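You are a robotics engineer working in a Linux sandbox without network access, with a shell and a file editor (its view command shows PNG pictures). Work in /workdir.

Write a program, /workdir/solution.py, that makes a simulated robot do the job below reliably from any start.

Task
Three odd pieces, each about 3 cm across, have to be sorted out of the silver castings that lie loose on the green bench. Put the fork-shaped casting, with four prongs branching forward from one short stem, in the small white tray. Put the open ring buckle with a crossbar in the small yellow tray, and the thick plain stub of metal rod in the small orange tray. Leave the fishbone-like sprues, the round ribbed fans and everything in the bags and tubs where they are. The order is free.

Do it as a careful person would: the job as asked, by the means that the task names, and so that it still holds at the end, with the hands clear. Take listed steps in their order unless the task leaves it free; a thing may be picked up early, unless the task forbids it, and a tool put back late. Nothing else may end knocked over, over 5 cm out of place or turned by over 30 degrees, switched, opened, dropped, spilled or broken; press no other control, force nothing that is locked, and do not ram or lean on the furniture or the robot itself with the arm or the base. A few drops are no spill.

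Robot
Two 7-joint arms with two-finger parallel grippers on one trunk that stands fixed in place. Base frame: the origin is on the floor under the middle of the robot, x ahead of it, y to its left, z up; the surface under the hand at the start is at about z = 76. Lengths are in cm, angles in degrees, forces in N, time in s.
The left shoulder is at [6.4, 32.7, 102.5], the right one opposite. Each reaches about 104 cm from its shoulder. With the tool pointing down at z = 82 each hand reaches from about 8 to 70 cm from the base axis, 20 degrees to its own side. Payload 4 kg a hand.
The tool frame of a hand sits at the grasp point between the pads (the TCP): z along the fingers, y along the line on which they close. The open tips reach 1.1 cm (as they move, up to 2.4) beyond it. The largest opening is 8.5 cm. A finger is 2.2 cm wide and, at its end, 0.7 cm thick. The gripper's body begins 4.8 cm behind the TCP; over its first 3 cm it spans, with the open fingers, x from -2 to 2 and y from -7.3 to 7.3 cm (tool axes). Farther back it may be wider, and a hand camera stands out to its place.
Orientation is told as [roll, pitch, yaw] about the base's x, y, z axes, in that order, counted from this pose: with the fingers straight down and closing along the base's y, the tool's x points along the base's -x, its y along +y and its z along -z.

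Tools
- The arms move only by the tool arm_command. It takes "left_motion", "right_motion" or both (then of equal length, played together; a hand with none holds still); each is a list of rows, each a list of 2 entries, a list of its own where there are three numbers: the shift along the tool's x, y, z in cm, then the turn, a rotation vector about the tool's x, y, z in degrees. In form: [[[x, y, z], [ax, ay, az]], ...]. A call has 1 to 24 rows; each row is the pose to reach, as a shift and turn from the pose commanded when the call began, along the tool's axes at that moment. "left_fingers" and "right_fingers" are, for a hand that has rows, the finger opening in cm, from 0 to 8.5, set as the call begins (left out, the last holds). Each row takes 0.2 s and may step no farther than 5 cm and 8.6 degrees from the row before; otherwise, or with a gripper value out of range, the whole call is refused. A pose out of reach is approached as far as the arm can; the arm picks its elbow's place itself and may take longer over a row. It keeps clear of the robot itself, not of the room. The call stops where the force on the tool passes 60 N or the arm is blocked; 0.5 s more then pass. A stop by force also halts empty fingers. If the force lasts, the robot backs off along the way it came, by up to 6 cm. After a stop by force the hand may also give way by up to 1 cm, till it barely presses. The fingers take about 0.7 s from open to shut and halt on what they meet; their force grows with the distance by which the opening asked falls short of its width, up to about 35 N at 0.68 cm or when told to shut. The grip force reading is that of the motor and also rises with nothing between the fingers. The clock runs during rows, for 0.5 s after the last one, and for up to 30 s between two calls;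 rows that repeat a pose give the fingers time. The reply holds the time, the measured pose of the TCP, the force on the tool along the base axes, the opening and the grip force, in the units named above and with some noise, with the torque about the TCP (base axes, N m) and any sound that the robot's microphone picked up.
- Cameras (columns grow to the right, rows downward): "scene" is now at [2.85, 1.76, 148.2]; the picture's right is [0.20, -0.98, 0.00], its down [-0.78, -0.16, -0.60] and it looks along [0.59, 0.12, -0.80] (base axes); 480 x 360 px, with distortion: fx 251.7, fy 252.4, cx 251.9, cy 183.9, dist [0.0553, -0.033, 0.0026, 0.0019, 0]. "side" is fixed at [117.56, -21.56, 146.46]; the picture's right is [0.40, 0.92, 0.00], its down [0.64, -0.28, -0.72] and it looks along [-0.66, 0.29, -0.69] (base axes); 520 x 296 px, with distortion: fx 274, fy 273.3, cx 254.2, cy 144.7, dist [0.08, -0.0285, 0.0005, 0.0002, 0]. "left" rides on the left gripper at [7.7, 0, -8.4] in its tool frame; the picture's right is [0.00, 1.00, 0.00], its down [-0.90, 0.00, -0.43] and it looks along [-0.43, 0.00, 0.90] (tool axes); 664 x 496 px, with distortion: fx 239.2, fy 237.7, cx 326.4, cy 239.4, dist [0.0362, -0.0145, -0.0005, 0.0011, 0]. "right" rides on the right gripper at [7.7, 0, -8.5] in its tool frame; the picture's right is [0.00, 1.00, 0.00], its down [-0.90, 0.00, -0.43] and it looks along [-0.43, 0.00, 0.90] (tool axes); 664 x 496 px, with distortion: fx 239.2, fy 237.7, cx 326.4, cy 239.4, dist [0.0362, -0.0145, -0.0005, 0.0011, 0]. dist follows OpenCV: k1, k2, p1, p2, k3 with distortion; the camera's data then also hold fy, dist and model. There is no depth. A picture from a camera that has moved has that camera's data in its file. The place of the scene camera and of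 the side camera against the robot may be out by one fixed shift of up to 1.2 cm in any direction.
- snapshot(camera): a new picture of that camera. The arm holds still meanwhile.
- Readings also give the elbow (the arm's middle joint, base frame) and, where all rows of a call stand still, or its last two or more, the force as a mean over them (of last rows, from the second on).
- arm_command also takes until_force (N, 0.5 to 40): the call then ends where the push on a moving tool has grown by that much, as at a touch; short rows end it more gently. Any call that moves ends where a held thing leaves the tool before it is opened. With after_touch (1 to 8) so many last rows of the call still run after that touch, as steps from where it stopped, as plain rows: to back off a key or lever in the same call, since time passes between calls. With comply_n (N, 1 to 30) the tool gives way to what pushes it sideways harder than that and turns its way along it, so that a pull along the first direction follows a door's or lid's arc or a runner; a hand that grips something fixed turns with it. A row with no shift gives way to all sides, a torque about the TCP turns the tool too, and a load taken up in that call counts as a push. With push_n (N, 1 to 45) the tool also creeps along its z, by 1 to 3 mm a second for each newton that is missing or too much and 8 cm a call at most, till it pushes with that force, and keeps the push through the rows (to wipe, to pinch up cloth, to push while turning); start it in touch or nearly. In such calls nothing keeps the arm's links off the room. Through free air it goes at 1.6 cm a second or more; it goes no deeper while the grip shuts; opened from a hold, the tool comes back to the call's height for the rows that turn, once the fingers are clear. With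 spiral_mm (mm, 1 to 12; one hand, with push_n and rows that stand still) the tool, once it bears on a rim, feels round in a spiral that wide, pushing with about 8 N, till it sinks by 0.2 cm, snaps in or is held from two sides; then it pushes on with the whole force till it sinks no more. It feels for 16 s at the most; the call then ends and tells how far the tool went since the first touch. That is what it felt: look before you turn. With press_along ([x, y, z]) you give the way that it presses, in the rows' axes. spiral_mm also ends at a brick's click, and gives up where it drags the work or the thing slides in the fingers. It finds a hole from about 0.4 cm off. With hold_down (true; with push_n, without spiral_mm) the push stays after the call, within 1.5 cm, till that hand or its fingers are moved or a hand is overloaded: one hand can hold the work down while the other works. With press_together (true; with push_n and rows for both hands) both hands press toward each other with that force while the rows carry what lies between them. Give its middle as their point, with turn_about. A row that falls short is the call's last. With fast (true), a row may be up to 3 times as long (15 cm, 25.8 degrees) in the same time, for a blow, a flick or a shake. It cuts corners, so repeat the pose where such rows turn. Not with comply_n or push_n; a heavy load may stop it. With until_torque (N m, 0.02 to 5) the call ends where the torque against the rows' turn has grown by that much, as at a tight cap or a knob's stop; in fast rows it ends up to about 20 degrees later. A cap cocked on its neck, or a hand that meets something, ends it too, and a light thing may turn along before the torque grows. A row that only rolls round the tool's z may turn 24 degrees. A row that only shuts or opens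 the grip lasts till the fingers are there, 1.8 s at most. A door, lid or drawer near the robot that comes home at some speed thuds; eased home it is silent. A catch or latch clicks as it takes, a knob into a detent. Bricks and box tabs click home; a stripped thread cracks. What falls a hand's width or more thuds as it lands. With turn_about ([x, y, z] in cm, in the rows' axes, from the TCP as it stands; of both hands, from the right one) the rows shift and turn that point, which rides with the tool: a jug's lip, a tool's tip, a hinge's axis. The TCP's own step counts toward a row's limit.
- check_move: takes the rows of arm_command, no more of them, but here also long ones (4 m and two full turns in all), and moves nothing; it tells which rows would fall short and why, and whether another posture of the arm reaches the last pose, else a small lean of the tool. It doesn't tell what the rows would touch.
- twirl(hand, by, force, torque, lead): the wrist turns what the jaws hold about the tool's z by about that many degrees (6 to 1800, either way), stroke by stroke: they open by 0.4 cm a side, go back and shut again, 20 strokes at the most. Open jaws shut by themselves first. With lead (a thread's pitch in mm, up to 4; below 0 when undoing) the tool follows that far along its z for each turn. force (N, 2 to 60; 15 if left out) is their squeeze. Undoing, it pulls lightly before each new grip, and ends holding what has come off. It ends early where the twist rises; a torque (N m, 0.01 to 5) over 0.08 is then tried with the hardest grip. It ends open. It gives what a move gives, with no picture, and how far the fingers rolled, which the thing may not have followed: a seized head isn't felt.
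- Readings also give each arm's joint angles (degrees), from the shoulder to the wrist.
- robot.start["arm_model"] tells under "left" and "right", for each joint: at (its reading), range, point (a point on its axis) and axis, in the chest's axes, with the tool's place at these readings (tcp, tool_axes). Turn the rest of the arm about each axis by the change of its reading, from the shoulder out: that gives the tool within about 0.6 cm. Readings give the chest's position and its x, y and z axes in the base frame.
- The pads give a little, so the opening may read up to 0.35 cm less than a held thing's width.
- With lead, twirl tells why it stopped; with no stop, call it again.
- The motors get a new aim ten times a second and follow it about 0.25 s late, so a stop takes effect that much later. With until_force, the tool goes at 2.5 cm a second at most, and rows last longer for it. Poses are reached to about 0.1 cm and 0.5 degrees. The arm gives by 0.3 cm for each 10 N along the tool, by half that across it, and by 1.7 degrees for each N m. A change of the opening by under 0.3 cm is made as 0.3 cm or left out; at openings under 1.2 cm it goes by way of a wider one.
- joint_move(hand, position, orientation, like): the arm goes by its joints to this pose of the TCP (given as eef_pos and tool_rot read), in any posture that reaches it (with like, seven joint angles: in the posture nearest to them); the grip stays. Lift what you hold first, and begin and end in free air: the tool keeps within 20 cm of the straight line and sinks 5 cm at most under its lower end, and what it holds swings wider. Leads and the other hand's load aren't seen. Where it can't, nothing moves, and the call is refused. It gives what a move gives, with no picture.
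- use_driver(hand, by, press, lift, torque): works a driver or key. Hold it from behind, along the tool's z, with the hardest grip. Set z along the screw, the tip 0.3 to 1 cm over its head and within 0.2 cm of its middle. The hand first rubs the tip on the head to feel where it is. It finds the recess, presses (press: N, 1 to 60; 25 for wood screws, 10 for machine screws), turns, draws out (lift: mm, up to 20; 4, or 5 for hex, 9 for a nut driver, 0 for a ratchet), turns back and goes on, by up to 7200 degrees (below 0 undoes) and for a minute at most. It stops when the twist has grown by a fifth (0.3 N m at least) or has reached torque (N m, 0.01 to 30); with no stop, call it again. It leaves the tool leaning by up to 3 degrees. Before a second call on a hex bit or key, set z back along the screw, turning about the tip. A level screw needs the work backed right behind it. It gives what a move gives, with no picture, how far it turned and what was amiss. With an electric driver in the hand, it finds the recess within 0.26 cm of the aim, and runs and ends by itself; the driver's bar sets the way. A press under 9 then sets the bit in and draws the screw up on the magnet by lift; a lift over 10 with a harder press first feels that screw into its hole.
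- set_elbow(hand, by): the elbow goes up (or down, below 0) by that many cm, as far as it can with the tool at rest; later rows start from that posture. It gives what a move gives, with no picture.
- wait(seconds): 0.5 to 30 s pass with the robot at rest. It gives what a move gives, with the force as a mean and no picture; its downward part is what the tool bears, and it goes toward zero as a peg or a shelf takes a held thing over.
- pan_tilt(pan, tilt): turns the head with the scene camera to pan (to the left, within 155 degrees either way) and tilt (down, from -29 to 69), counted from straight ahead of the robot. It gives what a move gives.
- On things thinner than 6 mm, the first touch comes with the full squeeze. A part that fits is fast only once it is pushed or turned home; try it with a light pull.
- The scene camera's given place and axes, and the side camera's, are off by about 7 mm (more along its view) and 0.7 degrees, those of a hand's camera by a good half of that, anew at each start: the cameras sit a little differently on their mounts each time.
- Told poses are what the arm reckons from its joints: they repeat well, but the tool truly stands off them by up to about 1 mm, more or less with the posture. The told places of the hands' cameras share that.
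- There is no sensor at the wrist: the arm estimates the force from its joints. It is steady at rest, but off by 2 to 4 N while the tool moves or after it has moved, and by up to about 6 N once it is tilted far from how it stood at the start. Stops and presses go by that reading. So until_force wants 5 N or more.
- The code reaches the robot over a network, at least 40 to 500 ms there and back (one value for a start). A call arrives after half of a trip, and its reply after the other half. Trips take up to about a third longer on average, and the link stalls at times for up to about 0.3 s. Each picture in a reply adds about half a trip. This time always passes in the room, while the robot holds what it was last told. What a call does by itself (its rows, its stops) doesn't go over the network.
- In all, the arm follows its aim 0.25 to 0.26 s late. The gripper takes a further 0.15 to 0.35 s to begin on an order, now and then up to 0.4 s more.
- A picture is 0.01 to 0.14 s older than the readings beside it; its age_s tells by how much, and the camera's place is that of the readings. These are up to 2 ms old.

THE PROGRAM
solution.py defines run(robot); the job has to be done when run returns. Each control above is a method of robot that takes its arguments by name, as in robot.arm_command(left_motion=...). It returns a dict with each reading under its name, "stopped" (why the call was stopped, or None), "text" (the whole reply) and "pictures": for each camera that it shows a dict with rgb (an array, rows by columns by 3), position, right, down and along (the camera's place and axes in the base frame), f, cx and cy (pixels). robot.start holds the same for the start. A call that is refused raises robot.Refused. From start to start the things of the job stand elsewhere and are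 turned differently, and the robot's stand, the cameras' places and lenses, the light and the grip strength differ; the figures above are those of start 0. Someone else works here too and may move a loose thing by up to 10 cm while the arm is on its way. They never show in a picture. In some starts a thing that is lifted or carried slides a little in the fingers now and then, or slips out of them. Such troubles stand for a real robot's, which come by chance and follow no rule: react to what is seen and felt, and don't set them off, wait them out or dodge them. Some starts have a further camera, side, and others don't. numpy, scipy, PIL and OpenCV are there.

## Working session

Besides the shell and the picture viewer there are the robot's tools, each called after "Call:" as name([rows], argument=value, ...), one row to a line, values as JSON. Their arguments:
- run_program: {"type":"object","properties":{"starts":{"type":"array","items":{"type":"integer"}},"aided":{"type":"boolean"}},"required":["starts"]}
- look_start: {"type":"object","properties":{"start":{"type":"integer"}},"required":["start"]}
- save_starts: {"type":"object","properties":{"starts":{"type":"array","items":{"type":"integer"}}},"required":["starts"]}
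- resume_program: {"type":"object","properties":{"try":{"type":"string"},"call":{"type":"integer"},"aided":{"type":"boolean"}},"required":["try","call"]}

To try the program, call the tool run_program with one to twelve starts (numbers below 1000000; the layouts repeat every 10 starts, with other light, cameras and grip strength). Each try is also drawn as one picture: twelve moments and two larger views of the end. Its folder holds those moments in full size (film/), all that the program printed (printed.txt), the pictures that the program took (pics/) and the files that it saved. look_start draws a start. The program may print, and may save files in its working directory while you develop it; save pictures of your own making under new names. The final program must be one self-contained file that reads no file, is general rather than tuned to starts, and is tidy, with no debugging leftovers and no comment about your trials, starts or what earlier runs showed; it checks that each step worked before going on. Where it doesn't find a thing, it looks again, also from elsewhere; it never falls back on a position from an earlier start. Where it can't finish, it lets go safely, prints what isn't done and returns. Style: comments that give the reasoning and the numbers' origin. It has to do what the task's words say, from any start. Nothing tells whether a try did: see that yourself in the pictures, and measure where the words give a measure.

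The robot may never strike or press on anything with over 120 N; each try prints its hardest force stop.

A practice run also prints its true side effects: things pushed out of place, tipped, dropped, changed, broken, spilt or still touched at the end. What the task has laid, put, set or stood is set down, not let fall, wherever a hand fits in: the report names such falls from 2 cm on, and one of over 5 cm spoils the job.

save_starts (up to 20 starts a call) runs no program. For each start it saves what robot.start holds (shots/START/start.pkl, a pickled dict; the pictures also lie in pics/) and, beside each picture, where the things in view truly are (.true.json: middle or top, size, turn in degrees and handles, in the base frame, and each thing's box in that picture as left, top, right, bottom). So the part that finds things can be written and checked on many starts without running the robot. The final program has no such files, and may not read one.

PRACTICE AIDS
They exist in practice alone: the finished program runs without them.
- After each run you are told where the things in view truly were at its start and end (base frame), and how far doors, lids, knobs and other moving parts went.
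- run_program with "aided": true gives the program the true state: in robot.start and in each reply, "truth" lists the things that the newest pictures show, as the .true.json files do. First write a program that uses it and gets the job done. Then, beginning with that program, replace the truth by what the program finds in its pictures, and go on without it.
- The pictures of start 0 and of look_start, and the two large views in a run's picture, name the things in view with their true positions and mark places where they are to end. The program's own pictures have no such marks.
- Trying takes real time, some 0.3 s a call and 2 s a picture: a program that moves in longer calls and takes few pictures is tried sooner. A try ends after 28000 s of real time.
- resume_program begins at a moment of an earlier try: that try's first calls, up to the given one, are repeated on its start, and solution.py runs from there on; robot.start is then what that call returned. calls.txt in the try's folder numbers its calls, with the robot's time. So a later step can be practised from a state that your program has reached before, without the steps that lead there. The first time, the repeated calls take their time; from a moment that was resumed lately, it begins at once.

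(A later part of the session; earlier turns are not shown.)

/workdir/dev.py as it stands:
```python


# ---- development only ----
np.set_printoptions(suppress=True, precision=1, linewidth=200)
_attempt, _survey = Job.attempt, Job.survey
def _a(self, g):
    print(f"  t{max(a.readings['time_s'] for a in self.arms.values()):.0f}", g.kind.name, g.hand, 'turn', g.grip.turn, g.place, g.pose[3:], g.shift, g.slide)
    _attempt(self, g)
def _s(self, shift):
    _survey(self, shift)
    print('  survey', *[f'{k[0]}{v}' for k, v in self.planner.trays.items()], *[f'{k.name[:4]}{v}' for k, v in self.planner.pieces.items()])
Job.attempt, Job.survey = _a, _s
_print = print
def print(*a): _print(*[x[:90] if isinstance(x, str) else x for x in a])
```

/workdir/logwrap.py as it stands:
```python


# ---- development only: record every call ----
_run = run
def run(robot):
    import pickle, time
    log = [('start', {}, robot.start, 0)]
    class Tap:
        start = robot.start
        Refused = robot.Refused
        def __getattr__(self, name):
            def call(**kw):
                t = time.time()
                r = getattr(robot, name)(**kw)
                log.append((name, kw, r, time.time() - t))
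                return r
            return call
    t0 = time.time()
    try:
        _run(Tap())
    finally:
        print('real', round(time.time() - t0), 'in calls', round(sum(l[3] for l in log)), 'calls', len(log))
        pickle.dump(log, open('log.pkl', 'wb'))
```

```bash
cd /workdir && sed -n 800,1150p solution.py; cat build.sh; cat drop.py
```

```text
        poses = grasp.holding_at(places, headings, pitches, CARRY)
        hand = in_base(poses[0, 0], hand_points(grasp.grip.width, 2.9)) - [*places[0, 0], 0]
        offsets = (places @ np.eye(2, 3))[:, :, None, None]
        clear = np.stack([self.room.clearance(offsets + points).min(axis=-1) for points in hand], axis=2)
        possible = feasible(grasp.hand, poses) & (poses[..., 4] <= STEEPEST)
        costs = (self.landing(grasp.kind, places)[..., None, None]
                 + np.interp(clear, (-2, 0.3, 1.5), (6, 0.6, 0))
                 + 0.002 * np.abs(poses[..., 4] - grasp.pose[4]) + 10 * ~possible)
        way = poses[cheapest_way(costs, *np.round((ends - corner) / step).astype(int))]
        way = ndimage.gaussian_filter1d(np.r_[[start], way[1:-1], [goal]], 1.2, axis=0, mode="nearest")
        return grasp.at_height(np.r_[way[3:-2:3], [goal]], CARRY)

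    def choose(self, kinds, failed):
        """The grasp to try next, or None.  The easiest piece goes first, which makes room for
        the others; a grasp that has failed on a piece as it now lies is put off."""
        options = []
        for kind, hand in itertools.product(kinds, HANDS):
            for cost, grasp in self.grasps(hand, kind):
                cost += 3 * sum(abs(old.pose[3] - grasp.pose[3]) < 20
                                for old in failed if old.hand == hand and grasp.repeats(old))
                options.append((cost + self.set_down(grasp)[0], grasp))
        cost, grasp = min(options, key=lambda option: option[0], default=(np.inf, None))
        return grasp if np.isfinite(cost) else None


# ---------------------------------------------------------------- motion

TOUCH = 8           # N; twice the error of the force reading while the arm moves

# Where each arm waits, and joint angles for that place with the elbow up and the wrist
# near the middle of its range.
PARK = {"left": (34, 46, 106, -45, 0), "right": (34, -46, 106, 45, 0)}
POSTURE = (-25, 1, 0, 103, 0, 76, 70)

# Views from above the work area and from round it; at 25 degrees of pitch the camera
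# looks straight down.  The turned ones show the calibration the mount's errors.
SURVEY = {"right": ((55, -2, 100, 90, 0), (44, 2, 97, 0, 25), (66, -12, 97, 0, 25), (82, -2, 97, 10, 38),
                    (78, -32, 98, 45, 30)),
          "left": ((52, 5, 102, -90, 0), (42, 20, 99, 0, 25), (46, 44, 102, -60, 25), (76, 48, 97, -45, 38),
                   (68, 10, 97, 0, 25))}


class Setback(Exception):
    """A step has not worked.  The job goes on from a new look."""


class Arm:
    """One arm with its hand and camera."""

    def __init__(self, robot, hand):
        self.robot, self.hand, self.readings = robot, hand, robot.start
        self.asked = OPEN
        self.calibration = None

    @property
    def pose(self):
        position, axes = tool_frame(self.readings, self.hand)
        ahead = bearing(self.hand, position)
        heading = np.degrees(np.arctan2(axes[1, 0], axes[0, 0]))
        return np.r_[position, ahead + wrapped(heading - ahead), np.degrees(np.arcsin(axes[2, 0]))]

    @property
    def width(self):
        return self.readings[self.hand + "_grip_width"]

    @property
    def holds(self):
        """Something keeps the fingers from closing as far as they were asked to, by more than
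        the readings' noise of about 1 N and 0.7 mm."""
        return self.readings[self.hand + "_grasp_force"] > 2 and self.width > self.asked + 0.1

    @property
    def wound_up(self):
        """The upper arm has swung over the vertical, which leaves the joints that roll near their ends."""
        return np.abs(self.readings[self.hand + "_joint angles"][0:5:2]).max() > 100

    def command(self, rows, **options):
        try:
            self.readings = self.robot.arm_command(**{self.hand + "_motion": rows}, **options)
        except self.robot.Refused as refusal:
            raise Setback(str(refusal)) from None

    def follow(self, way, stride=4.0, guarded=False, tolerance=0.7):
        """Go through the poses, by at most a stride for each row.  A guarded move ends at a touch."""
        poses = [self.pose]
        for goal in np.array(way, float):
            change = goal - poses[-1]
            steps = int(max(np.linalg.norm(change[:3]) / stride, np.linalg.norm(change[3:]) / 7.5)) + 1
            poses += list(np.linspace(poses[-1], goal, steps + 1)[1:])
        for first in range(1, len(poses), 24):
            part = np.array(poses[first:first + 24])
            position, axes = tool_frame(self.readings, self.hand)
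            turns = Rotation.from_matrix(axes.T @ tool_axes(part)).as_rotvec(degrees=True)
            rows = np.stack([(part[:, :3] - position) @ axes, turns], axis=1).tolist()
            self.command(rows, **({"until_force": TOUCH} if guarded else {}))
            miss = self.pose - part[-1]
            if np.linalg.norm(miss[:3]) > tolerance or np.linalg.norm(miss[3:]) > 4:
                raise Setback(self.readings["stopped"] or f"the {self.hand} hand fell short of its pose")

    def grip(self, opening):
        """Set the fingers, and wait till they are there or bear on something: they may start late."""
        self.asked = float(opening)
        still = [[[0, 0, 0], [0, 0, 0]]]
        self.command(still, **{self.hand + "_fingers": self.asked})
        for _ in range(3):
            before = self.width
            if abs(before - opening) < 0.08:
                break
            self.command(still * 2)
            if abs(self.width - before) < 0.05:
                break

    def withdraw(self):
        """Draw the fingers straight out of whatever they are among, and on to the travel height."""
        pose = self.pose
        if pose[2] < TRAVEL - 1:
            clear = backed(pose, max(STAND_OFF - lowest(pose, tip_edge(self.width)), 0))
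            self.follow([clear, overhead(self.hand, pose)], stride=3.0, tolerance=3.0)

    def travel(self, goal):
        """Through free air to the goal, or over it.  A leaning hand swings its wrist out as it
        turns, so the poses on the way are drawn in as well."""
        self.withdraw()
        way = np.linspace(self.pose, overhead(self.hand, np.array(goal, float)), 6)[1:]
        self.follow([overhead(self.hand, pose) for pose in way], tolerance=3.0)

    def park(self):
        if np.abs(self.pose - PARK[self.hand]).max() > 1:
            self.travel(PARK[self.hand])

    def unwind(self):
        """To the waiting place by the joints, for a posture that leaves the wrist its whole swing."""
        pose = np.array(PARK[self.hand], float)
        angles = Rotation.from_matrix(tool_axes(pose) @ TOOL_AT_ZERO).as_euler("xyz", degrees=True)
        try:
            self.readings = self.robot.joint_move(hand=self.hand, position=pose[:3].tolist(),
                                                  orientation=angles.tolist(), like=list(POSTURE))
        except self.robot.Refused:
            self.park()

    def look(self):
        view = View(self.hand, self.robot.snapshot(camera=self.hand)["pictures"][self.hand], self.readings)
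        if self.calibration:
            view.adopt(*self.calibration)
        return view


# ---------------------------------------------------------------- the job

class Job:
    """Survey, sort what is not yet in its tray, and survey again to see that it is."""

    # Each survey looks from other places: one to begin, one to check, the rest for surprises.
    SURVEY_SHIFTS = ((0, 0), (0, 0), (-3, 4), (3, -4), (-4, -3))
    TRIES = 10          # between two surveys

    def __init__(self, robot):
        self.robot = robot
        self.arms = {hand: Arm(robot, hand) for hand in HANDS}
        self.planner = None
        self.failed = []

    def use(self, hand):
        """The arm of that side in a good posture, with the other one out of its way."""
        for other in self.arms.values():
            if other.hand != hand:
                other.park()
        arm = self.arms[hand]
        if arm.wound_up:
            arm.park()
            arm.unwind()
        return arm

    def rest(self):
        """Both arms to their waiting places, as far as they get."""
        for arm in self.arms.values():
            with contextlib.suppress(Setback):
                arm.park()

    def is_sorted(self, kind):
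        place = self.planner and self.planner.pieces.get(kind)
        return place is not None and self.planner.tray_at(place) == kind.tray

    def pending(self):
        """The pieces that are known, have a known tray and are not in it."""
        pieces, trays = self.planner.pieces, self.planner.trays
        return [kind for kind in pieces if kind.tray in trays and not self.is_sorted(kind)]

    def find_pieces(self, views, centre, half, trays):
        """The places of the pieces that the views show.  A sorted one is looked for in its tray first."""
        places = {}
        for kind in KINDS:
            place = None
            if self.is_sorted(kind) and kind.tray in trays:
                place = locate(views, kind, trays[kind.tray], TRAY_HALF[0], trays)
            if place is None:
                place = locate(views, kind, centre, half, trays)
            if place is not None:
                places[kind] = place
        return places

    def survey(self, shift):
        """Photograph the bench with both hands, and find everything anew."""
        first = self.planner is None
        views = []
        if first:
            for hand, arm in self.arms.items():
                views.append(View(hand, self.robot.start["pictures"][hand], self.robot.start))
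                arm.unwind()
        for hand, poses in SURVEY.items():
            arm = self.use(hand)
            if arm.asked != OPEN:
                arm.grip(OPEN)
            for pose in poses:
                arm.travel(np.add(pose, (*shift, 0, 0, 0)))
                views.append(arm.look())
        if first:
            for hand, error in calibrate(views).items():
                own = [view for view in views if view.hand == hand]
                self.arms[hand].calibration = error, bench_colour(own)
                for view in own:
                    view.adopt(*self.arms[hand].calibration)
        trays = find_trays(views)
        self.planner = Planner(views, trays, self.find_pieces(views, AREA_MIDDLE, AREA_HALF, trays))

    def find_tray_again(self, views, colour):
        """Update a tray's place from new views; it may have been moved by 10 cm."""
        trays = self.planner.trays
        others = [trays[other] for other in trays if other != colour]
        tray = find_tray(views, colour, trays[colour], 11, others)
        if tray is not None:
            trays[colour] = tray
        return tray is not None

    def look_round(self, arm, kind, spot):
        """Look down on a spot for a piece that is not where it was thought to be: from two sides,
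        and then from two more, since a bag or a tray may hide it from one."""
        pieces, trays = self.planner.pieces, self.planner.trays
        pieces.pop(kind, None)
        ahead, views = bearing(arm.hand, spot), []
        for offsets in ((-7, -6), (-7, 6)), ((-3, 0), (-12, 0)):
            for place in spot[:2] + turned(offsets, ahead):
                arm.travel((*place, TRAVEL, ahead, 25))
                views.append(arm.look())
            for colour in trays:
                self.find_tray_again(views, colour)
            pieces.update(self.find_pieces(views, spot, 20, trays))
            if kind in pieces:
                break

    def pick(self, arm, grasp):
        """Take the piece, after a last look from close by.  Returns the grasp as it was made."""
        kind, planner = grasp.kind, self.planner
        stand_off = backed(grasp.pose, STAND_OFF)
        arm.travel(stand_off)
        arm.grip(4.5)                           # wide enough for the camera to see the whole piece
        gap = planner.room.clearance(in_base(stand_off, hand_points(4.5))).min()
        arm.follow([stand_off], stride=3.0, guarded=gap < 0.5)
        place = locate([arm.look()], kind, grasp.place, 1.5, planner.trays)
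        if place is None and any(grasp.repeats(old) for old in self.failed):
            place = grasp.place                 # seen there anew since; from here something hides it
        if place is None or abs(wrapped(place[2] - grasp.place[2], 180)) > 15:
            raise Setback("it does not lie as it did")
        planner.pieces[kind] = place
        _, grasp = planner.with_entry(planner.grasp(arm.hand, kind, grasp.grip, *grasp.pose[3:], grasp.shift))
        arm.grip(grasp.opening)
        entry = raised(grasp.entry, 0.8)
        arm.follow([backed(entry, RIM), entry, raised(grasp.pose, 0.8)], stride=1.0, guarded=True)
        arm.follow([grasp.pose], stride=0.3, guarded=True)
        arm.grip(grasp.grip.width - kind.squeeze)
        if not arm.holds:
            raise Setback("the fingers closed on nothing")
        return grasp

    def deliver(self, arm, grasp):
        """Carry the held piece to its tray and set it down."""
        planner, colour = self.planner, grasp.kind.tray
        entry = raised(grasp.entry, 0.8)
        arm.follow([raised(grasp.pose, 0.8), entry, grasp.at_height(backed(entry, RIM), CARRY)], stride=1.0)
        for _ in range(3):
            if not arm.holds:
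                raise Setback("it slipped out of the fingers")
            expected = planner.trays[colour]
            cost, goal = planner.set_down(grasp)
            if not np.isfinite(cost):
                raise Setback(f"the {colour} tray is out of this hand's reach")
            arm.follow(planner.carry(grasp, arm.pose, goal), stride=3.0)
            if not self.find_tray_again([arm.look()], colour):
                raise Setback(f"the {colour} tray is not where it was")
            shift = planner.trays[colour] - expected
            if arm.holds and np.linalg.norm(shift[:2]) < 1.0 and abs(wrapped(shift[2], 180)) < 10:
                # A piece that has slid in the fingers meets the floor early.
                arm.follow([raised(goal, 0.8), goal], stride=0.5, guarded=True, tolerance=1.5)
                arm.grip(grasp.grip.width + PLAY)
                arm.follow([raised(goal, STAND_OFF)], stride=1.5)
                place = locate([arm.look()], grasp.kind, grasp.piece_at(goal), 4, planner.trays)
                if place is None or planner.tray_at(place) != colour:
                    raise Setback("it is not to be seen in its tray")
                planner.pieces[grasp.kind] = place
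                return
        raise Setback(f"the {colour} tray does not keep its place")

    def let_go(self, arm, grasp):
        """Free the fingers.  A piece that they still hold is first put back where it lay."""
        if arm.holds:
            with contextlib.suppress(Setback):
                arm.follow([grasp.at_height(arm.pose, CARRY)], stride=1.0)
                arm.follow(self.planner.carry(grasp, arm.pose, grasp.entry), stride=3.0)
            with contextlib.suppress(Setback):
                arm.follow([grasp.at_height(arm.pose, 0)], stride=0.5, guarded=True)
        arm.grip(max(grasp.opening, arm.width))

    def attempt(self, grasp):
        """One try at one piece.  Whatever goes wrong, the hand ends empty and clear of the bench."""
        arm = self.use(grasp.hand)
        try:
            grasp = self.pick(arm, grasp)
            self.deliver(arm, grasp)
            print(f"{grasp.kind.name}: set down in the {grasp.kind.tray} tray")
        except Setback as setback:
            print(f"{grasp.kind.name}: {setback}")
            self.failed.append(grasp)
            self.let_go(arm, grasp)
            self.look_round(arm, grasp.kind, arm.pose)
        arm.withdraw()

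    def work(self):
        """Only a survey that shows all three pieces in their trays ends the job early."""
        for shift in self.SURVEY_SHIFTS:
            try:
                self.survey(shift)
                if all(map(self.is_sorted, KINDS)) or shift == self.SURVEY_SHIFTS[-1]:
                    return
                for _ in range(self.TRIES):
                    grasp = self.planner.choose(self.pending(), self.failed)
                    if grasp is None:
                        break
                    self.attempt(grasp)
            except Setback as setback:
                print(f"interrupted: {setback}")
                self.rest()


def run(robot):
    """Do the job, draw the hands back and tell how it stands."""
    job = Job(robot)
    job.work()
    job.rest()
    for kind in KINDS:
        state = "is" if job.is_sorted(kind) else "NOT DONE, is not seen"
        print(f"{kind.name}: {state} in the {kind.tray} tray")
#!/bin/sh
cd /workdir
python - "$1" <<'P'
import sys
parts=[open(f'src/{f}.py').read().strip('\n') for f in ('a_model','b_view','c_find','d_plan','e_job')]
s='\n\n\n'.join(parts)+'\n'
if sys.argv[1]=='drop': s+=open('drop.py').read()
if sys.argv[1] in('dev','drop'): s+=open('dev.py').read()+open('logwrap.py').read()
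open('solution.py','w').write(s)
P
python -c "import solution" && wc -l solution.py


# ---- development only: let each piece fall once at an awkward place ----
_deliver, _dropped = Job.deliver, set()
def _d(self, arm, grasp):
    if grasp.kind in _dropped:
        return _deliver(self, arm, grasp)
    _dropped.add(grasp.kind)
    rng = np.random.default_rng(int(abs(arm.pose).sum() * 1000))
    entry = raised(grasp.entry, 0.8)
    arm.follow([raised(grasp.pose, 0.8), entry, grasp.at_height(backed(entry, RIM), CARRY)], stride=1.0)
    way = np.r_[[arm.pose], self.planner.carry(grasp, arm.pose, self.planner.set_down(grasp)[1])]
    fine = np.concatenate([np.linspace(a, b, 11)[1:] for a, b in zip(way, way[1:])])
    edge = outside_tray(grasp.piece_at(fine), self.planner.trays[grasp.kind.tray])
    limit = rng.uniform(0.3, 2.0) if grasp.kind is not FORK or rng.random() < 0.3 else rng.uniform(3, max(edge[0] - 4, 3.1))
    i = int(np.argmax(edge < limit))
    arm.follow(np.r_[way[1:i // 10 + 1], fine[i:i + 1]], stride=3.0)
    arm.grip(grasp.opening)
    raise Setback(f"DROPPED at {grasp.piece_at(fine[i]).round(1)} edge {edge[i]:.1f}")
Job.deliver = _d
```

Call:
run_program(starts=[100,101,102,103,104,105,106,107,108,109], aided=false)

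```text
start 100: the program ran to its end; ended at 231 s after 100 calls; force stops 0; side effects: none; picture: runs/015_start100/film.png
truly, at the start (base frame, cm): four-prong sprue middle [72.4, 15.4, 76.2], turned 174.0 degrees; sorting tray middle [47.0, 22.7, 77.6], turned 114.0 degrees; runner stub middle [75.5, 13.5, 76.3], turned -87.0 degrees; sorting tray middle [84.0, -8.0, 77.6], turned 0.0 degrees; ring buckle middle [74.3, 3.2, 76.2], turned -94.0 degrees; sorting tray middle [84.4, 6.9, 77.6], turned -174.0 degrees; large fan pendant middle [55.8, 38.2, 78.0], turned 80.0 degrees; large fan pendant middle [55.9, 38.3, 77.7], turned -128.0 degrees; short hoop sprue middle [50.8, -16.5, 77.4], turned -51.0 degrees; large fan pendant middle [55.9, 38.1, 77.3], turned -91.0 degrees; long stud sprue middle [51.7, -11.2, 77.7], turned -162.0 degrees; hoop sprue middle [50.7, -14.1, 77.1], turned -97.0 degrees; short hoop sprue middle [48.7, -13.1, 76.6], turned 12.0 degrees; hoop sprue middle [53.3, -12.6, 77.7], turned -30.0 degrees; large fan pendant middle [55.9, 38.0, 76.9], turned 47.0 degrees; large fan pendant middle [63.4, 33.5, 79.1], turned -88.0 degrees
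truly, at the end (base frame, cm): four-prong sprue middle [47.2, 20.9, 76.4], turned 95.0 degrees; sorting tray middle [47.0, 22.7, 77.6], turned 114.0 degrees; runner stub middle [83.2, -5.3, 76.6], turned 172.0 degrees; sorting tray middle [84.0, -8.0, 77.6], turned 0.0 degrees; ring buckle middle [85.6, 4.8, 76.4], turned -8.0 degrees; sorting tray middle [84.4, 6.9, 77.6], turned -174.0 degrees; stud sprue middle [46.4, -36.5, 76.9], turned 62.0 degrees; stud sprue middle [46.4, -37.5, 76.6], turned -78.0 degrees; stud sprue middle [46.2, -37.3, 76.2], turned 123.0 degrees; stud sprue middle [45.1, -33.7, 76.9], turned -114.0 degrees; stud sprue middle [45.1, -34.4, 76.6], turned -78.0 degrees; stud sprue middle [45.7, -34.2, 76.2], turned -64.0 degrees; flat plastic pouch middle [49.1, -35.3, 76.9]; large fan pendant middle [55.9, 46.9, 78.8], turned -92.0 degrees; large fan pendant middle [56.1, 46.8, 78.4], turned 160.0 degrees; large fan pendant middle [56.0, 46.9, 78.0], turned -9.0 degrees
ring buckle: stopped in row 7 (left hand): the held thing left the tool; the commanded pose is now the measured one
rod stub: it slipped out of the fingers
fork: it slipped out of the fingers
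rod stub: is in the orange tray
ring buckle: is in the yellow tray
fork: is in the white tray

start 101: the program ran to its end; ended at 275 s after 113 calls; force stops 0; side effects: none; picture: runs/015_start101/film.png
truly, at the start (base frame, cm): four-prong sprue middle [69.7, -8.4, 76.2], turned -168.0 degrees; sorting tray middle [39.9, 20.7, 77.6], turned -66.0 degrees; runner stub middle [73.6, 13.1, 76.3], turned 95.0 degrees; sorting tray middle [79.0, -8.0, 77.6], turned 0.0 degrees; ring buckle middle [69.5, 4.9, 76.2], turned 175.0 degrees; sorting tray middle [81.0, 6.0, 77.6], turned -90.0 degrees; large fan pendant middle [58.4, 33.5, 79.1], turned -88.0 degrees; large fan pendant middle [58.8, 33.7, 78.7], turned 63.0 degrees; large fan pendant middle [58.5, 33.9, 78.4], turned 41.0 degrees; large fan pendant middle [58.2, 33.6, 78.0], turned 131.0 degrees; large fan pendant middle [50.8, 38.2, 78.0], turned 80.0 degrees; large fan pendant middle [58.5, 33.8, 77.6], turned -84.0 degrees; large fan pendant middle [58.4, 33.6, 77.3], turned 103.0 degrees; large fan pendant middle [50.9, 38.3, 77.7], turned -128.0 degrees; large fan pendant middle [62.3, 36.0, 80.2], turned 123.0 degrees; large fan pendant middle [58.5, 33.7, 76.9], turned 0.0 degrees
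truly, at the end (base frame, cm): sorting tray middle [39.9, 20.7, 77.6], turned -66.0 degrees; runner stub middle [79.1, -8.1, 76.6], turned 159.0 degrees; sorting tray middle [79.0, -8.0, 77.6], turned 0.0 degrees; ring buckle middle [80.8, 6.0, 76.4], turned 86.0 degrees; sorting tray middle [81.0, 6.0, 77.6], turned -90.0 degrees; stud sprue middle [41.4, -36.5, 76.9], turned 62.0 degrees; stud sprue middle [41.4, -37.5, 76.6], turned -78.0 degrees; large fan pendant middle [50.9, 46.9, 78.8], turned -92.0 degrees; stud sprue middle [41.2, -37.3, 76.2], turned 123.0 degrees; large fan pendant middle [51.1, 46.8, 78.4], turned 160.0 degrees; stud sprue middle [40.1, -33.7, 76.9], turned -114.0 degrees; stud sprue middle [40.1, -34.4, 76.6], turned -78.0 degrees; large fan pendant middle [51.0, 46.9, 78.0], turned -9.0 degrees; flat plastic pouch middle [44.1, -35.3, 76.9]; large fan pendant middle [50.9, 46.9, 77.6], turned -75.0 degrees; stud sprue middle [40.7, -34.2, 76.2], turned -64.0 degrees
ring buckle: it does not lie as it did
fork: set down in the white tray
ring buckle: set down in the yellow tray
rod stub: set down in the orange tray
rod stub: is in the orange tray
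ring buckle: is in the yellow tray
fork: is in the white tray

start 102: the program ran to its end; ended at 234 s after 102 calls; force stops 0; side effects: none; picture: runs/015_start102/film.png
truly, at the start (base frame, cm): four-prong sprue middle [64.4, 0.3, 76.2], turned 90.0 degrees; sorting tray middle [36.7, 12.1, 77.6], turned -119.0 degrees; runner stub middle [64.0, -13.7, 76.3], turned 109.0 degrees; sorting tray middle [74.0, -18.0, 77.6], turned 0.0 degrees; ring buckle middle [68.6, -1.4, 76.2], turned 113.0 degrees; sorting tray middle [76.0, -4.0, 77.6], turned -90.0 degrees; large fan pendant middle [53.4, 23.5, 79.1], turned -88.0 degrees; large fan pendant middle [57.3, 26.0, 80.2], turned 123.0 degrees; large fan pendant middle [53.7, 23.7, 78.7], turned 63.0 degrees; large fan pendant middle [53.5, 23.9, 78.4], turned 41.0 degrees; large fan pendant middle [53.1, 23.6, 78.0], turned 131.0 degrees; large fan pendant middle [53.5, 23.8, 77.6], turned -84.0 degrees; large fan pendant middle [53.4, 23.7, 77.3], turned 103.0 degrees; large fan pendant middle [60.5, 28.5, 80.6], turned 30.0 degrees; bud sprue middle [49.2, -22.8, 77.2], turned 149.0 degrees; hoop sprue middle [43.3, -22.6, 77.7], turned -30.0 degrees
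truly, at the end (base frame, cm): sorting tray middle [36.7, 12.1, 77.6], turned -119.0 degrees; runner stub middle [74.0, -18.1, 76.6], turned 109.0 degrees; sorting tray middle [74.0, -18.0, 77.6], turned 0.0 degrees; ring buckle middle [76.0, -4.0, 76.4], turned 113.0 degrees; sorting tray middle [76.0, -4.0, 77.6], turned -90.0 degrees; stud sprue middle [36.4, -46.5, 76.9], turned 62.0 degrees; stud sprue middle [35.1, -43.7, 76.9], turned -114.0 degrees; stud sprue middle [35.1, -44.4, 76.6], turned -78.0 degrees; flat plastic pouch middle [39.1, -45.3, 76.9]; stud sprue middle [36.4, -47.5, 76.6], turned -78.0 degrees; stud sprue middle [40.9, -43.2, 77.2], turned 25.0 degrees; stud sprue middle [41.7, -45.8, 77.2], turned 160.0 degrees; stud sprue middle [35.7, -44.2, 76.2], turned -64.0 degrees; stud sprue middle [36.2, -47.3, 76.2], turned 123.0 degrees; stud sprue middle [41.2, -44.3, 76.8], turned -136.0 degrees; stud sprue middle [42.2, -46.4, 76.8], turned 166.0 degrees
rod stub: set down in the orange tray
ring buckle: set down in the yellow tray
fork: set down in the white tray
rod stub: is in the orange tray
ring buckle: is in the yellow tray
fork: is in the white tray

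start 103: the program ran to its end; ended at 305 s after 136 calls; force stops 0; side effects: none; picture: runs/015_start103/film.png
truly, at the start (base frame, cm): four-prong sprue middle [72.5, 9.2, 76.2], turned -79.0 degrees; sorting tray middle [42.3, 17.8, 77.6], turned 11.0 degrees; runner stub middle [70.6, 0.2, 76.3], turned -18.0 degrees; sorting tray middle [79.0, -13.0, 77.6], turned 0.0 degrees; ring buckle middle [69.6, -4.3, 76.2], turned -171.0 degrees; sorting tray middle [81.0, 1.0, 77.6], turned -90.0 degrees; hoop sprue middle [48.3, -17.6, 77.7], turned -30.0 degrees; stud sprue middle [52.2, -13.9, 77.6], turned 101.0 degrees; long stud sprue middle [46.7, -16.2, 77.7], turned -162.0 degrees; bud sprue middle [54.2, -17.9, 77.2], turned 149.0 degrees; bud sprue middle [50.4, -17.5, 76.9], turned 92.0 degrees; hoop sprue middle [52.7, -16.3, 76.9], turned -177.0 degrees; short hoop sprue middle [45.8, -21.5, 77.4], turned -51.0 degrees; long stud sprue middle [52.7, -22.0, 76.9], turned 74.0 degrees; hoop sprue middle [45.7, -19.1, 77.1], turned -97.0 degrees; bud sprue middle [52.6, -18.7, 76.5], turned -25.0 degrees
truly, at the end (base frame, cm): four-prong sprue middle [42.6, 17.7, 76.4], turned -114.0 degrees; sorting tray middle [42.3, 17.8, 77.6], turned 11.0 degrees; runner stub middle [78.8, -13.0, 76.6], turned 5.0 degrees; sorting tray middle [79.0, -13.0, 77.6], turned 0.0 degrees; ring buckle middle [81.0, 1.0, 76.4], turned -74.0 degrees; sorting tray middle [81.0, 1.0, 77.6], turned -90.0 degrees; stud sprue middle [41.4, -41.5, 76.9], turned 62.0 degrees; stud sprue middle [41.4, -42.5, 76.6], turned -78.0 degrees; stud sprue middle [40.1, -38.7, 76.9], turned -114.0 degrees; stud sprue middle [40.1, -39.4, 76.6], turned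 -78.0 degrees; stud sprue middle [41.2, -42.3, 76.2], turned 123.0 degrees; flat plastic pouch middle [44.1, -40.3, 76.9]; stud sprue middle [40.7, -39.2, 76.2], turned -64.0 degrees; stud sprue middle [46.7, -40.8, 77.2], turned 160.0 degrees; large fan pendant middle [50.9, 41.9, 78.8], turned -92.0 degrees; stud sprue middle [45.9, -38.2, 77.2], turned 25.0 degrees
rod stub: set down in the orange tray
fork: set down in the white tray
ring buckle: stopped in row 15 (right hand): the held thing left the tool; the commanded pose is now the measured one
ring buckle: it slipped out of the fingers
ring buckle: set down in the yellow tray
rod stub: is in the orange tray
ring buckle: is in the yellow tray
fork: is in the white tray

start 104: the program ran to its end; ended at 287 s after 120 calls; force stops 0; side effects: none; picture: runs/015_start104/film.png
truly, at the start (base frame, cm): four-prong sprue middle [75.2, 3.4, 76.2], turned -5.0 degrees; sorting tray middle [46.8, 8.2, 77.6], turned 166.0 degrees; runner stub middle [73.5, -10.7, 76.3], turned 117.0 degrees; sorting tray middle [84.0, -18.0, 77.6], turned 0.0 degrees; ring buckle middle [74.3, -18.0, 76.2], turned 152.0 degrees; sorting tray middle [84.1, -2.6, 77.6], turned 71.0 degrees; short hoop sprue middle [50.8, -26.5, 77.4], turned -51.0 degrees; hoop sprue middle [49.5, -28.4, 76.5], turned -126.0 degrees; hoop sprue middle [50.7, -24.1, 77.1], turned -97.0 degrees; short hoop sprue middle [48.3, -27.7, 76.2], turned -120.0 degrees; hoop sprue middle [53.3, -22.6, 77.7], turned -30.0 degrees; hoop sprue middle [52.6, -26.3, 76.7], turned -39.0 degrees; short hoop sprue middle [48.7, -23.1, 76.6], turned 12.0 degrees; long stud sprue middle [51.7, -21.2, 77.7], turned -162.0 degrees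; long stud sprue middle [50.7, -24.2, 76.5], turned 111.0 degrees; hoop sprue middle [53.5, -28.7, 76.5], turned -14.0 degrees
truly, at the end (base frame, cm): sorting tray middle [46.8, 8.2, 77.6], turned 166.0 degrees; runner stub middle [83.8, -18.0, 76.6], turned -170.0 degrees; sorting tray middle [84.0, -18.0, 77.6], turned 0.0 degrees; ring buckle middle [83.9, -2.5, 76.4], turned 179.0 degrees; sorting tray middle [84.1, -2.6, 77.6], turned 71.0 degrees; stud sprue middle [45.1, -43.7, 76.9], turned -114.0 degrees; stud sprue middle [45.1, -44.4, 76.6], turned -78.0 degrees; stud sprue middle [46.4, -46.5, 76.9], turned 62.0 degrees; stud sprue middle [46.4, -47.5, 76.6], turned -78.0 degrees; stud sprue middle [45.7, -44.2, 76.2], turned -64.0 degrees; stud sprue middle [46.2, -47.3, 76.2], turned 123.0 degrees; flat plastic pouch middle [49.1, -45.3, 76.9]; stud sprue middle [50.9, -43.2, 77.2], turned 25.0 degrees; stud sprue middle [51.7, -45.8, 77.2], turned 160.0 degrees; stud sprue middle [51.2, -44.4, 76.8], turned -136.0 degrees; stud sprue middle [52.2, -46.4, 76.8], turned 166.0 degrees
rod stub: set down in the orange tray
ring buckle: set down in the yellow tray
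fork: stopped in row 8 (right hand): the held thing left the tool; the commanded pose is now the measured one
fork: set down in the white tray
rod stub: is in the orange tray
ring buckle: is in the yellow tray
fork: is in the white tray

start 105: the program ran to its end; ended at 244 s after 102 calls; force stops 0; side effects: none; picture: runs/015_start105/film.png
truly, at the start (base frame, cm): four-prong sprue middle [67.7, 4.9, 76.2], turned -7.0 degrees; sorting tray middle [42.0, 13.2, 77.6], turned -102.0 degrees; runner stub middle [67.3, -4.0, 76.3], turned -92.0 degrees; sorting tray middle [79.0, -18.0, 77.6], turned 0.0 degrees; ring buckle middle [70.0, -12.0, 76.2], turned -90.0 degrees; sorting tray middle [77.7, -2.5, 77.6], turned -116.0 degrees; large fan pendant middle [50.8, 28.2, 78.0], turned 80.0 degrees; large fan pendant middle [58.4, 23.5, 79.1], turned -88.0 degrees; large fan pendant middle [50.9, 28.3, 77.7], turned -128.0 degrees; large fan pendant middle [58.8, 23.7, 78.7], turned 63.0 degrees; large fan pendant middle [50.9, 28.1, 77.3], turned -91.0 degrees; large fan pendant middle [58.5, 23.9, 78.4], turned 41.0 degrees; hoop sprue middle [48.3, -22.6, 77.7], turned -30.0 degrees; stud sprue middle [52.2, -18.9, 77.6], turned 101.0 degrees; large fan pendant middle [62.3, 26.0, 80.2], turned 123.0 degrees; large fan pendant middle [58.2, 23.6, 78.0], turned 131.0 degrees
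truly, at the end (base frame, cm): four-prong sprue middle [42.8, 11.6, 76.4], turned 77.0 degrees; sorting tray middle [42.0, 13.2, 77.6], turned -102.0 degrees; runner stub middle [78.9, -17.9, 76.6], turned -6.0 degrees; sorting tray middle [79.0, -18.0, 77.6], turned 0.0 degrees; ring buckle middle [77.6, -2.6, 76.4], turned -115.0 degrees; sorting tray middle [77.7, -2.5, 77.6], turned -116.0 degrees; stud sprue middle [40.1, -43.7, 76.9], turned -114.0 degrees; stud sprue middle [41.4, -46.5, 76.9], turned 62.0 degrees; stud sprue middle [40.1, -44.4, 76.6], turned -78.0 degrees; stud sprue middle [41.4, -47.5, 76.6], turned -78.0 degrees; stud sprue middle [40.7, -44.2, 76.2], turned -64.0 degrees; stud sprue middle [41.2, -47.3, 76.2], turned 123.0 degrees; flat plastic pouch middle [44.1, -45.3, 76.9]; stud sprue middle [45.9, -43.2, 77.2], turned 25.0 degrees; stud sprue middle [46.7, -45.8, 77.2], turned 160.0 degrees; stud sprue middle [46.2, -44.4, 76.8], turned -136.0 degrees
rod stub: set down in the orange tray
ring buckle: set down in the yellow tray
fork: set down in the white tray
rod stub: is in the orange tray
ring buckle: is in the yellow tray
fork: is in the white tray

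start 106: the program ran to its end; ended at 238 s after 101 calls; force stops 0; side effects: none; picture: runs/015_start106/film.png
truly, at the start (base frame, cm): four-prong sprue middle [62.4, 4.9, 76.2], turned -161.0 degrees; sorting tray middle [41.8, 15.6, 77.6], turned -179.0 degrees; runner stub middle [63.0, -1.0, 76.3], turned -90.0 degrees; sorting tray middle [74.0, -13.0, 77.6], turned 0.0 degrees; ring buckle middle [68.6, -5.7, 76.2], turned -143.0 degrees; sorting tray middle [74.2, 3.7, 77.6], turned 7.0 degrees; stud sprue middle [47.2, -13.9, 77.6], turned 101.0 degrees; bud sprue middle [49.2, -17.9, 77.2], turned 149.0 degrees; short hoop sprue middle [48.9, -13.3, 77.1], turned 4.0 degrees; small fan pendant middle [51.9, -11.7, 77.2], turned 43.0 degrees; small fan pendant middle [53.2, -18.4, 76.7], turned 153.0 degrees; hoop sprue middle [47.7, -16.3, 76.9], turned -177.0 degrees; hoop sprue middle [51.0, -19.0, 76.6], turned -138.0 degrees; short hoop sprue middle [51.9, -14.3, 76.6], turned -149.0 degrees; hoop sprue middle [43.3, -17.6, 77.7], turned -30.0 degrees; medium fan pendant middle [55.0, -10.6, 77.3], turned 81.0 degrees
truly, at the end (base frame, cm): four-prong sprue middle [41.9, 14.4, 76.4], turned -101.0 degrees; sorting tray middle [41.8, 15.6, 77.6], turned -179.0 degrees; runner stub middle [74.1, -13.2, 76.6], turned -78.0 degrees; sorting tray middle [74.0, -13.0, 77.6], turned 0.0 degrees; ring buckle middle [72.8, 3.7, 76.4], turned 157.0 degrees; sorting tray middle [74.2, 3.7, 77.6], turned 7.0 degrees; stud sprue middle [36.4, -41.5, 76.9], turned 62.0 degrees; stud sprue middle [36.4, -42.5, 76.6], turned -78.0 degrees; large fan pendant middle [45.9, 42.0, 78.8], turned -92.0 degrees; stud sprue middle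 [35.1, -38.7, 76.9], turned -114.0 degrees; flat plastic pouch middle [39.1, -40.3, 76.9]; stud sprue middle [36.2, -42.3, 76.2], turned 123.0 degrees; stud sprue middle [35.1, -39.4, 76.6], turned -78.0 degrees; stud sprue middle [41.7, -40.8, 77.2], turned 160.0 degrees; large fan pendant middle [46.1, 41.8, 78.4], turned 160.0 degrees; stud sprue middle [40.9, -38.2, 77.2], turned 25.0 degrees
rod stub: set down in the orange tray
fork: set down in the white tray
ring buckle: set down in the yellow tray
rod stub: is in the orange tray
ring buckle: is in the yellow tray
fork: is in the white tray

start 107: the program ran to its end; ended at 353 s after 134 calls; force stops 0; side effects: none; picture: runs/015_start107/film.png
truly, at the start (base frame, cm): four-prong sprue middle [63.4, 10.4, 76.2], turned -161.0 degrees; sorting tray middle [41.2, 15.9, 77.6], turned -6.0 degrees; runner stub middle [62.8, 0.0, 76.3], turned 83.0 degrees; sorting tray middle [74.0, -13.0, 77.6], turned 0.0 degrees; ring buckle middle [67.2, 8.7, 76.2], turned 69.0 degrees; sorting tray middle [73.8, 0.0, 77.6], turned 169.0 degrees; hoop sprue middle [43.3, -17.6, 77.7], turned -30.0 degrees; long stud sprue middle [41.7, -16.2, 77.7], turned -162.0 degrees; stud sprue middle [47.2, -13.9, 77.6], turned 101.0 degrees; hoop sprue middle [40.7, -19.1, 77.1], turned -97.0 degrees; bud sprue middle [45.4, -17.5, 76.9], turned 92.0 degrees; short hoop sprue middle [40.8, -21.5, 77.4], turned -51.0 degrees; stud sprue middle [45.7, -12.7, 76.9], turned -1.0 degrees; short hoop sprue middle [41.9, -10.9, 77.1], turned 99.0 degrees; stud sprue middle [42.6, -12.0, 76.7], turned -103.0 degrees; hoop sprue middle [47.7, -16.3, 76.9], turned -177.0 degrees
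truly, at the end (base frame, cm): four-prong sprue middle [41.1, 15.8, 76.4], turned 163.0 degrees; sorting tray middle [41.2, 15.9, 77.6], turned -5.0 degrees; runner stub middle [73.6, -13.0, 76.6], turned 96.0 degrees; sorting tray middle [74.0, -13.0, 77.6], turned 0.0 degrees; ring buckle middle [74.2, 0.4, 76.4], turned 154.0 degrees; sorting tray middle [73.8, 0.0, 77.6], turned 169.0 degrees; stud sprue middle [36.4, -41.5, 76.9], turned 62.0 degrees; stud sprue middle [36.4, -42.5, 76.6], turned -78.0 degrees; large fan pendant middle [45.9, 42.0, 78.8], turned -92.0 degrees; stud sprue middle [35.1, -38.7, 76.9], turned -114.0 degrees; stud sprue middle [36.2, -42.3, 76.2], turned 123.0 degrees; flat plastic pouch middle [39.1, -40.3, 76.9]; stud sprue middle [35.1, -39.4, 76.6], turned -78.0 degrees; stud sprue middle [41.7, -40.8, 77.2], turned 160.0 degrees; large fan pendant middle [46.1, 41.8, 78.4], turned 160.0 degrees; stud sprue middle [40.9, -38.2, 77.2], turned 25.0 degrees
rod stub: stopped in row 5 (right hand): the held thing left the tool; the commanded pose is now the measured one
rod stub: set down in the orange tray
ring buckle: the fingers closed on nothing
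ring buckle: set down in the yellow tray
fork: set down in the white tray
rod stub: is in the orange tray
ring buckle: is in the yellow tray
fork: is in the white tray

start 108: the program ran to its end; ended at 265 s after 102 calls; force stops 0; side effects: none; picture: runs/015_start108/film.png
truly, at the start (base frame, cm): four-prong sprue middle [73.1, -2.2, 76.2], turned -108.0 degrees; sorting tray middle [47.7, 15.3, 77.6], turned -84.0 degrees; runner stub middle [79.5, 9.3, 76.3], turned -92.0 degrees; sorting tray middle [84.0, -13.0, 77.6], turned 0.0 degrees; ring buckle middle [84.9, 9.5, 76.2], turned 55.0 degrees; sorting tray middle [85.9, -1.9, 77.6], turned -176.0 degrees; large fan pendant middle [63.4, 28.5, 79.1], turned -88.0 degrees; large fan pendant middle [55.8, 33.2, 78.0], turned 80.0 degrees; large fan pendant middle [55.9, 33.3, 77.7], turned -128.0 degrees; large fan pendant middle [63.7, 28.7, 78.7], turned 63.0 degrees; large fan pendant middle [55.9, 33.1, 77.3], turned -91.0 degrees; large fan pendant middle [63.5, 28.9, 78.4], turned 41.0 degrees; large fan pendant middle [63.1, 28.6, 78.0], turned 131.0 degrees; large fan pendant middle [55.9, 33.0, 76.9], turned 47.0 degrees; large fan pendant middle [55.9, 33.1, 76.6], turned -52.0 degrees; large fan pendant middle [63.5, 28.8, 77.6], turned -84.0 degrees
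truly, at the end (base frame, cm): sorting tray middle [47.7, 15.3, 77.6], turned -84.0 degrees; runner stub middle [84.0, -12.0, 76.6], turned -118.0 degrees; sorting tray middle [84.0, -13.0, 77.6], turned 0.0 degrees; ring buckle middle [84.3, -1.9, 76.4], turned 79.0 degrees; sorting tray middle [85.9, -1.9, 77.6], turned -176.0 degrees; stud sprue middle [46.4, -41.5, 76.9], turned 62.0 degrees; stud sprue middle [45.1, -38.7, 76.9], turned -114.0 degrees; stud sprue middle [46.4, -42.5, 76.6], turned -78.0 degrees; stud sprue middle [45.1, -39.4, 76.6], turned -78.0 degrees; stud sprue middle [46.2, -42.3, 76.2], turned 123.0 degrees; stud sprue middle [45.7, -39.2, 76.2], turned -64.0 degrees; flat plastic pouch middle [49.1, -40.3, 76.9]; stud sprue middle [50.9, -38.2, 77.2], turned 25.0 degrees; stud sprue middle [51.7, -40.8, 77.2], turned 160.0 degrees; stud sprue middle [51.2, -39.3, 76.8], turned -136.0 degrees; stud sprue middle [52.2, -41.4, 76.8], turned 166.0 degrees
fork: set down in the white tray
rod stub: set down in the orange tray
ring buckle: set down in the yellow tray
rod stub: is in the orange tray
ring buckle: is in the yellow tray
fork: is in the white tray

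start 109: the program ran to its end; ended at 252 s after 111 calls; force stops 0; side effects: none; picture: runs/015_start109/film.png
truly, at the start (base frame, cm): four-prong sprue middle [76.1, 9.4, 76.2], turned 48.0 degrees; sorting tray middle [46.6, 14.1, 77.6], turned -95.0 degrees; runner stub middle [78.2, 6.7, 76.3], turned 4.0 degrees; sorting tray middle [84.0, -13.0, 77.6], turned 0.0 degrees; ring buckle middle [72.7, 0.4, 76.2], turned -103.0 degrees; sorting tray middle [86.0, 1.0, 77.6], turned -90.0 degrees; long stud sprue middle [51.7, -16.2, 77.7], turned -162.0 degrees; short hoop sprue middle [50.8, -21.5, 77.4], turned -51.0 degrees; short hoop sprue middle [48.7, -18.1, 76.6], turned 12.0 degrees; hoop sprue middle [50.7, -19.1, 77.1], turned -97.0 degrees; bud sprue middle [45.1, -12.3, 76.5], turned 31.0 degrees; short hoop sprue middle [48.1, -12.4, 76.8], turned -175.0 degrees; hoop sprue middle [53.3, -17.6, 77.7], turned -30.0 degrees; short hoop sprue middle [48.8, -15.5, 76.2], turned -13.0 degrees; short hoop sprue middle [46.7, -9.0, 77.0], turned 46.0 degrees; long stud sprue middle [50.7, -19.2, 76.5], turned 111.0 degrees
truly, at the end (base frame, cm): sorting tray middle [46.6, 14.1, 77.6], turned -94.0 degrees; runner stub middle [83.5, -12.1, 76.6], turned 64.0 degrees; sorting tray middle [84.0, -13.0, 77.6], turned 0.0 degrees; ring buckle middle [85.5, 0.9, 76.4], turned -90.0 degrees; sorting tray middle [86.0, 1.0, 77.6], turned -90.0 degrees; stud sprue middle [46.4, -41.5, 76.9], turned 62.0 degrees; stud sprue middle [45.1, -38.7, 76.9], turned -114.0 degrees; stud sprue middle [45.1, -39.4, 76.6], turned -78.0 degrees; stud sprue middle [46.4, -42.5, 76.6], turned -78.0 degrees; stud sprue middle [46.2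, -42.3, 76.2], turned 123.0 degrees; stud sprue middle [45.7, -39.2, 76.2], turned -64.0 degrees; flat plastic pouch middle [49.1, -40.3, 76.9]; stud sprue middle [50.9, -38.2, 77.2], turned 25.0 degrees; stud sprue middle [51.7, -40.8, 77.2], turned 160.0 degrees; stud sprue middle [51.2, -39.3, 76.8], turned -136.0 degrees; stud sprue middle [52.2, -41.4, 76.8], turned 166.0 degrees
ring buckle: it does not lie as it did
ring buckle: set down in the yellow tray
rod stub: set down in the orange tray
fork: set down in the white tray
rod stub: is in the orange tray
ring buckle: is in the yellow tray
fork: is in the white tray
```

```bash
cd /workdir && ls runs/015_start100 runs/015_start100/pics | head -80; cut -c1-260 runs/015_start100/calls.txt | sed -n 25,80p
```

```text
runs/015_start100:
calls.txt
film
film.png
pics
printed.txt
solution.py

runs/015_start100/pics:
000_left.json
000_left.png
000_right.json
000_right.png
000_scene.json
000_scene.png
000_side.json
000_side.png
006_right.json
006_right.png
008_right.json
008_right.png
011_right.json
011_right.png
013_right.json
013_right.png
015_right.json
015_right.png
019_left.json
019_left.png
022_left.json
022_left.png
024_left.json
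024_left.png
027_left.json
027_left.png
029_left.json
029_left.png
034_left.json
034_left.png
048_left.json
048_left.png
050_left.json
050_left.png
055_left.json
055_left.png
065_left.json
065_left.png
069_left.json
069_left.png
072_left.json
072_left.png
077_left.json
077_left.png
087_left.json
087_left.png
092_left.json
092_left.png
094_left.json
094_left.png
098_right.json
098_right.png
100_right.json
100_right.png
102_right.json
102_right.png
104_right.json
104_right.png
107_right.json
107_right.png
112_left.json
112_left.png
114_left.json
114_left.png
116_left.json
116_left.png
118_left.json
118_left.png
121_left.json
121_left.png
25 83.1 s arm_command
26 84.9 s arm_command
27 85.0 s snapshot
28 86.4 s arm_command
29 88.7 s arm_command
30 90.0 s arm_command
31 91.4 s arm_command
32 92.4 s arm_command
33 94.2 s arm_command
34 98.0 s arm_command
35 99.0 s arm_command
36 101.2 s arm_command
37 102.8 s arm_command
38 102.9 s snapshot
39 104.6 s arm_command
40 104.7 s snapshot
41 110.8 s arm_command
42 112.1 s arm_command
43 113.9 s arm_command
44 114.0 s snapshot
45 115.5 s arm_command
46 117.9 s arm_command
47 119.1 s arm_command
48 120.9 s arm_command
49 121.9 s arm_command
50 123.7 s arm_command
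51 130.3 s arm_command
52 130.4 s snapshot
53 131.9 s arm_command
54 134.7 s arm_command
55 136.3 s arm_command
56 136.4 s snapshot
57 138.1 s arm_command
58 138.2 s snapshot
59 144.2 s arm_command
60 145.5 s arm_command
61 147.3 s arm_command
62 147.4 s snapshot
63 149.1 s arm_command
64 151.6 s arm_command
65 152.9 s arm_command
66 154.3 s arm_command
67 155.3 s arm_command
68 157.6 s arm_command
69 164.2 s arm_command
70 164.3 s snapshot
71 165.8 s arm_command
72 167.8 s arm_command
73 172.9 s arm_command
74 173.0 s snapshot
75 174.7 s arm_command
76 174.8 s snapshot
77 179.3 s arm_command
78 183.0 s arm_command
79 183.1 s snapshot
80 186.8 s arm_command
```

View /workdir/runs/015_start100/film.png

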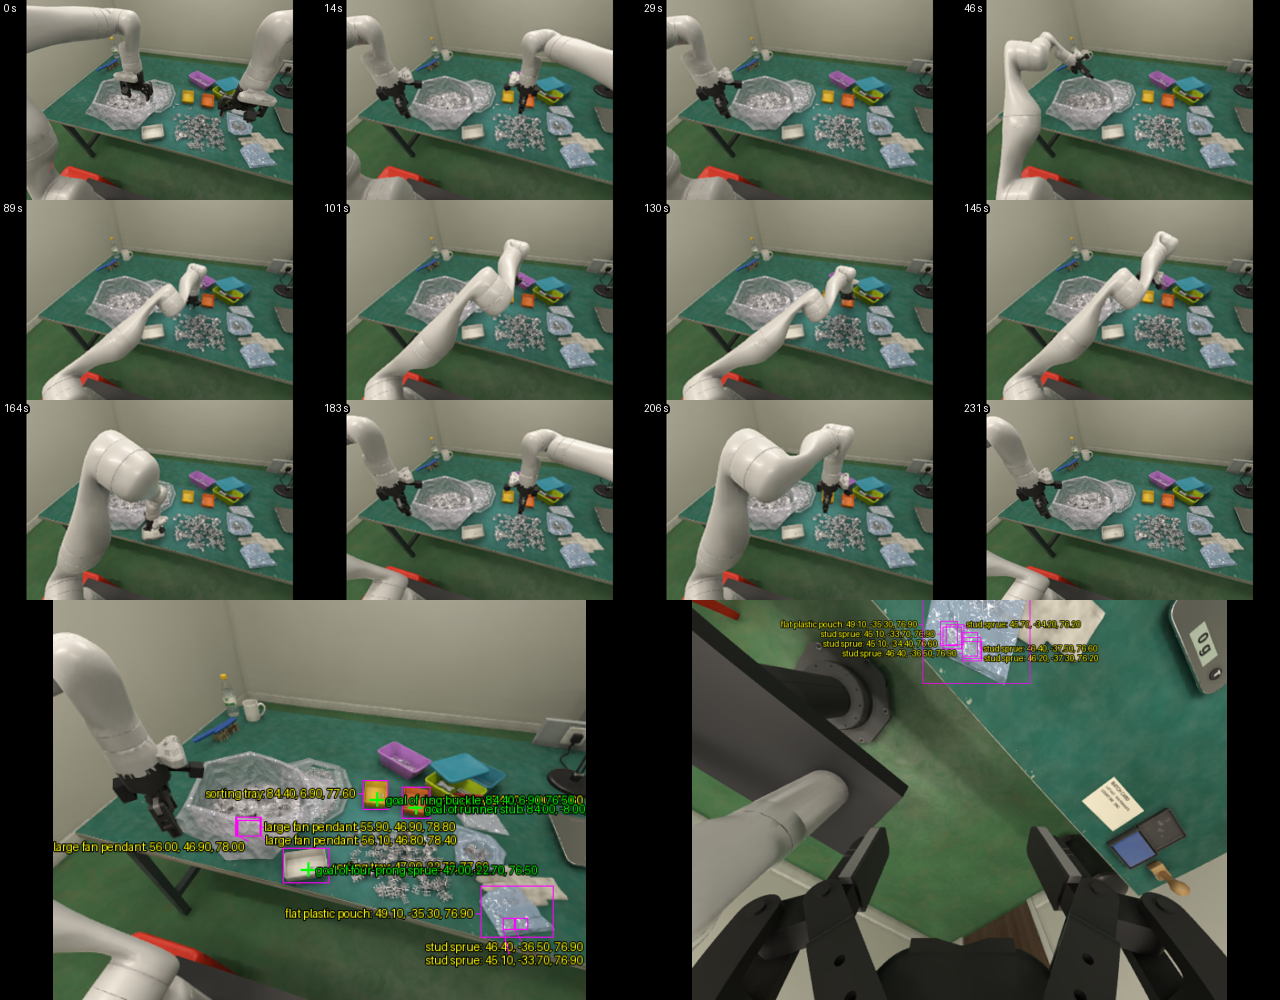

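```bash
cd /workdir && python - <<'P'
from PIL import Image
ims=[Image.open(f'runs/015_start100/pics/{n}_left.png') for n in ('055','065','077','087')]
w,h=ims[0].size
m=Image.new('RGB',(2*w,2*h))
for i,im in enumerate(ims): m.paste(im,((i%2)*w,(i//2)*h))
m.save('view/m.png')
P
cat runs/015_start100/pics/065_left.json | head -50
```

```text
{"position": [84.04, -8.38, 93.78], "right": [-0.4297, -0.903, 0.0038], "down": [-0.9023, 0.4292, -0.0417], "along": [0.0361, -0.0214, -0.9992], "f": 239.2, "cx": 326.4, "cy": 239.4, "fy": 237.7, "dist": [0.0362, -0.0145, -0.0005, 0.0011, 0], "model": "radial", "age_s": 0.017}
```

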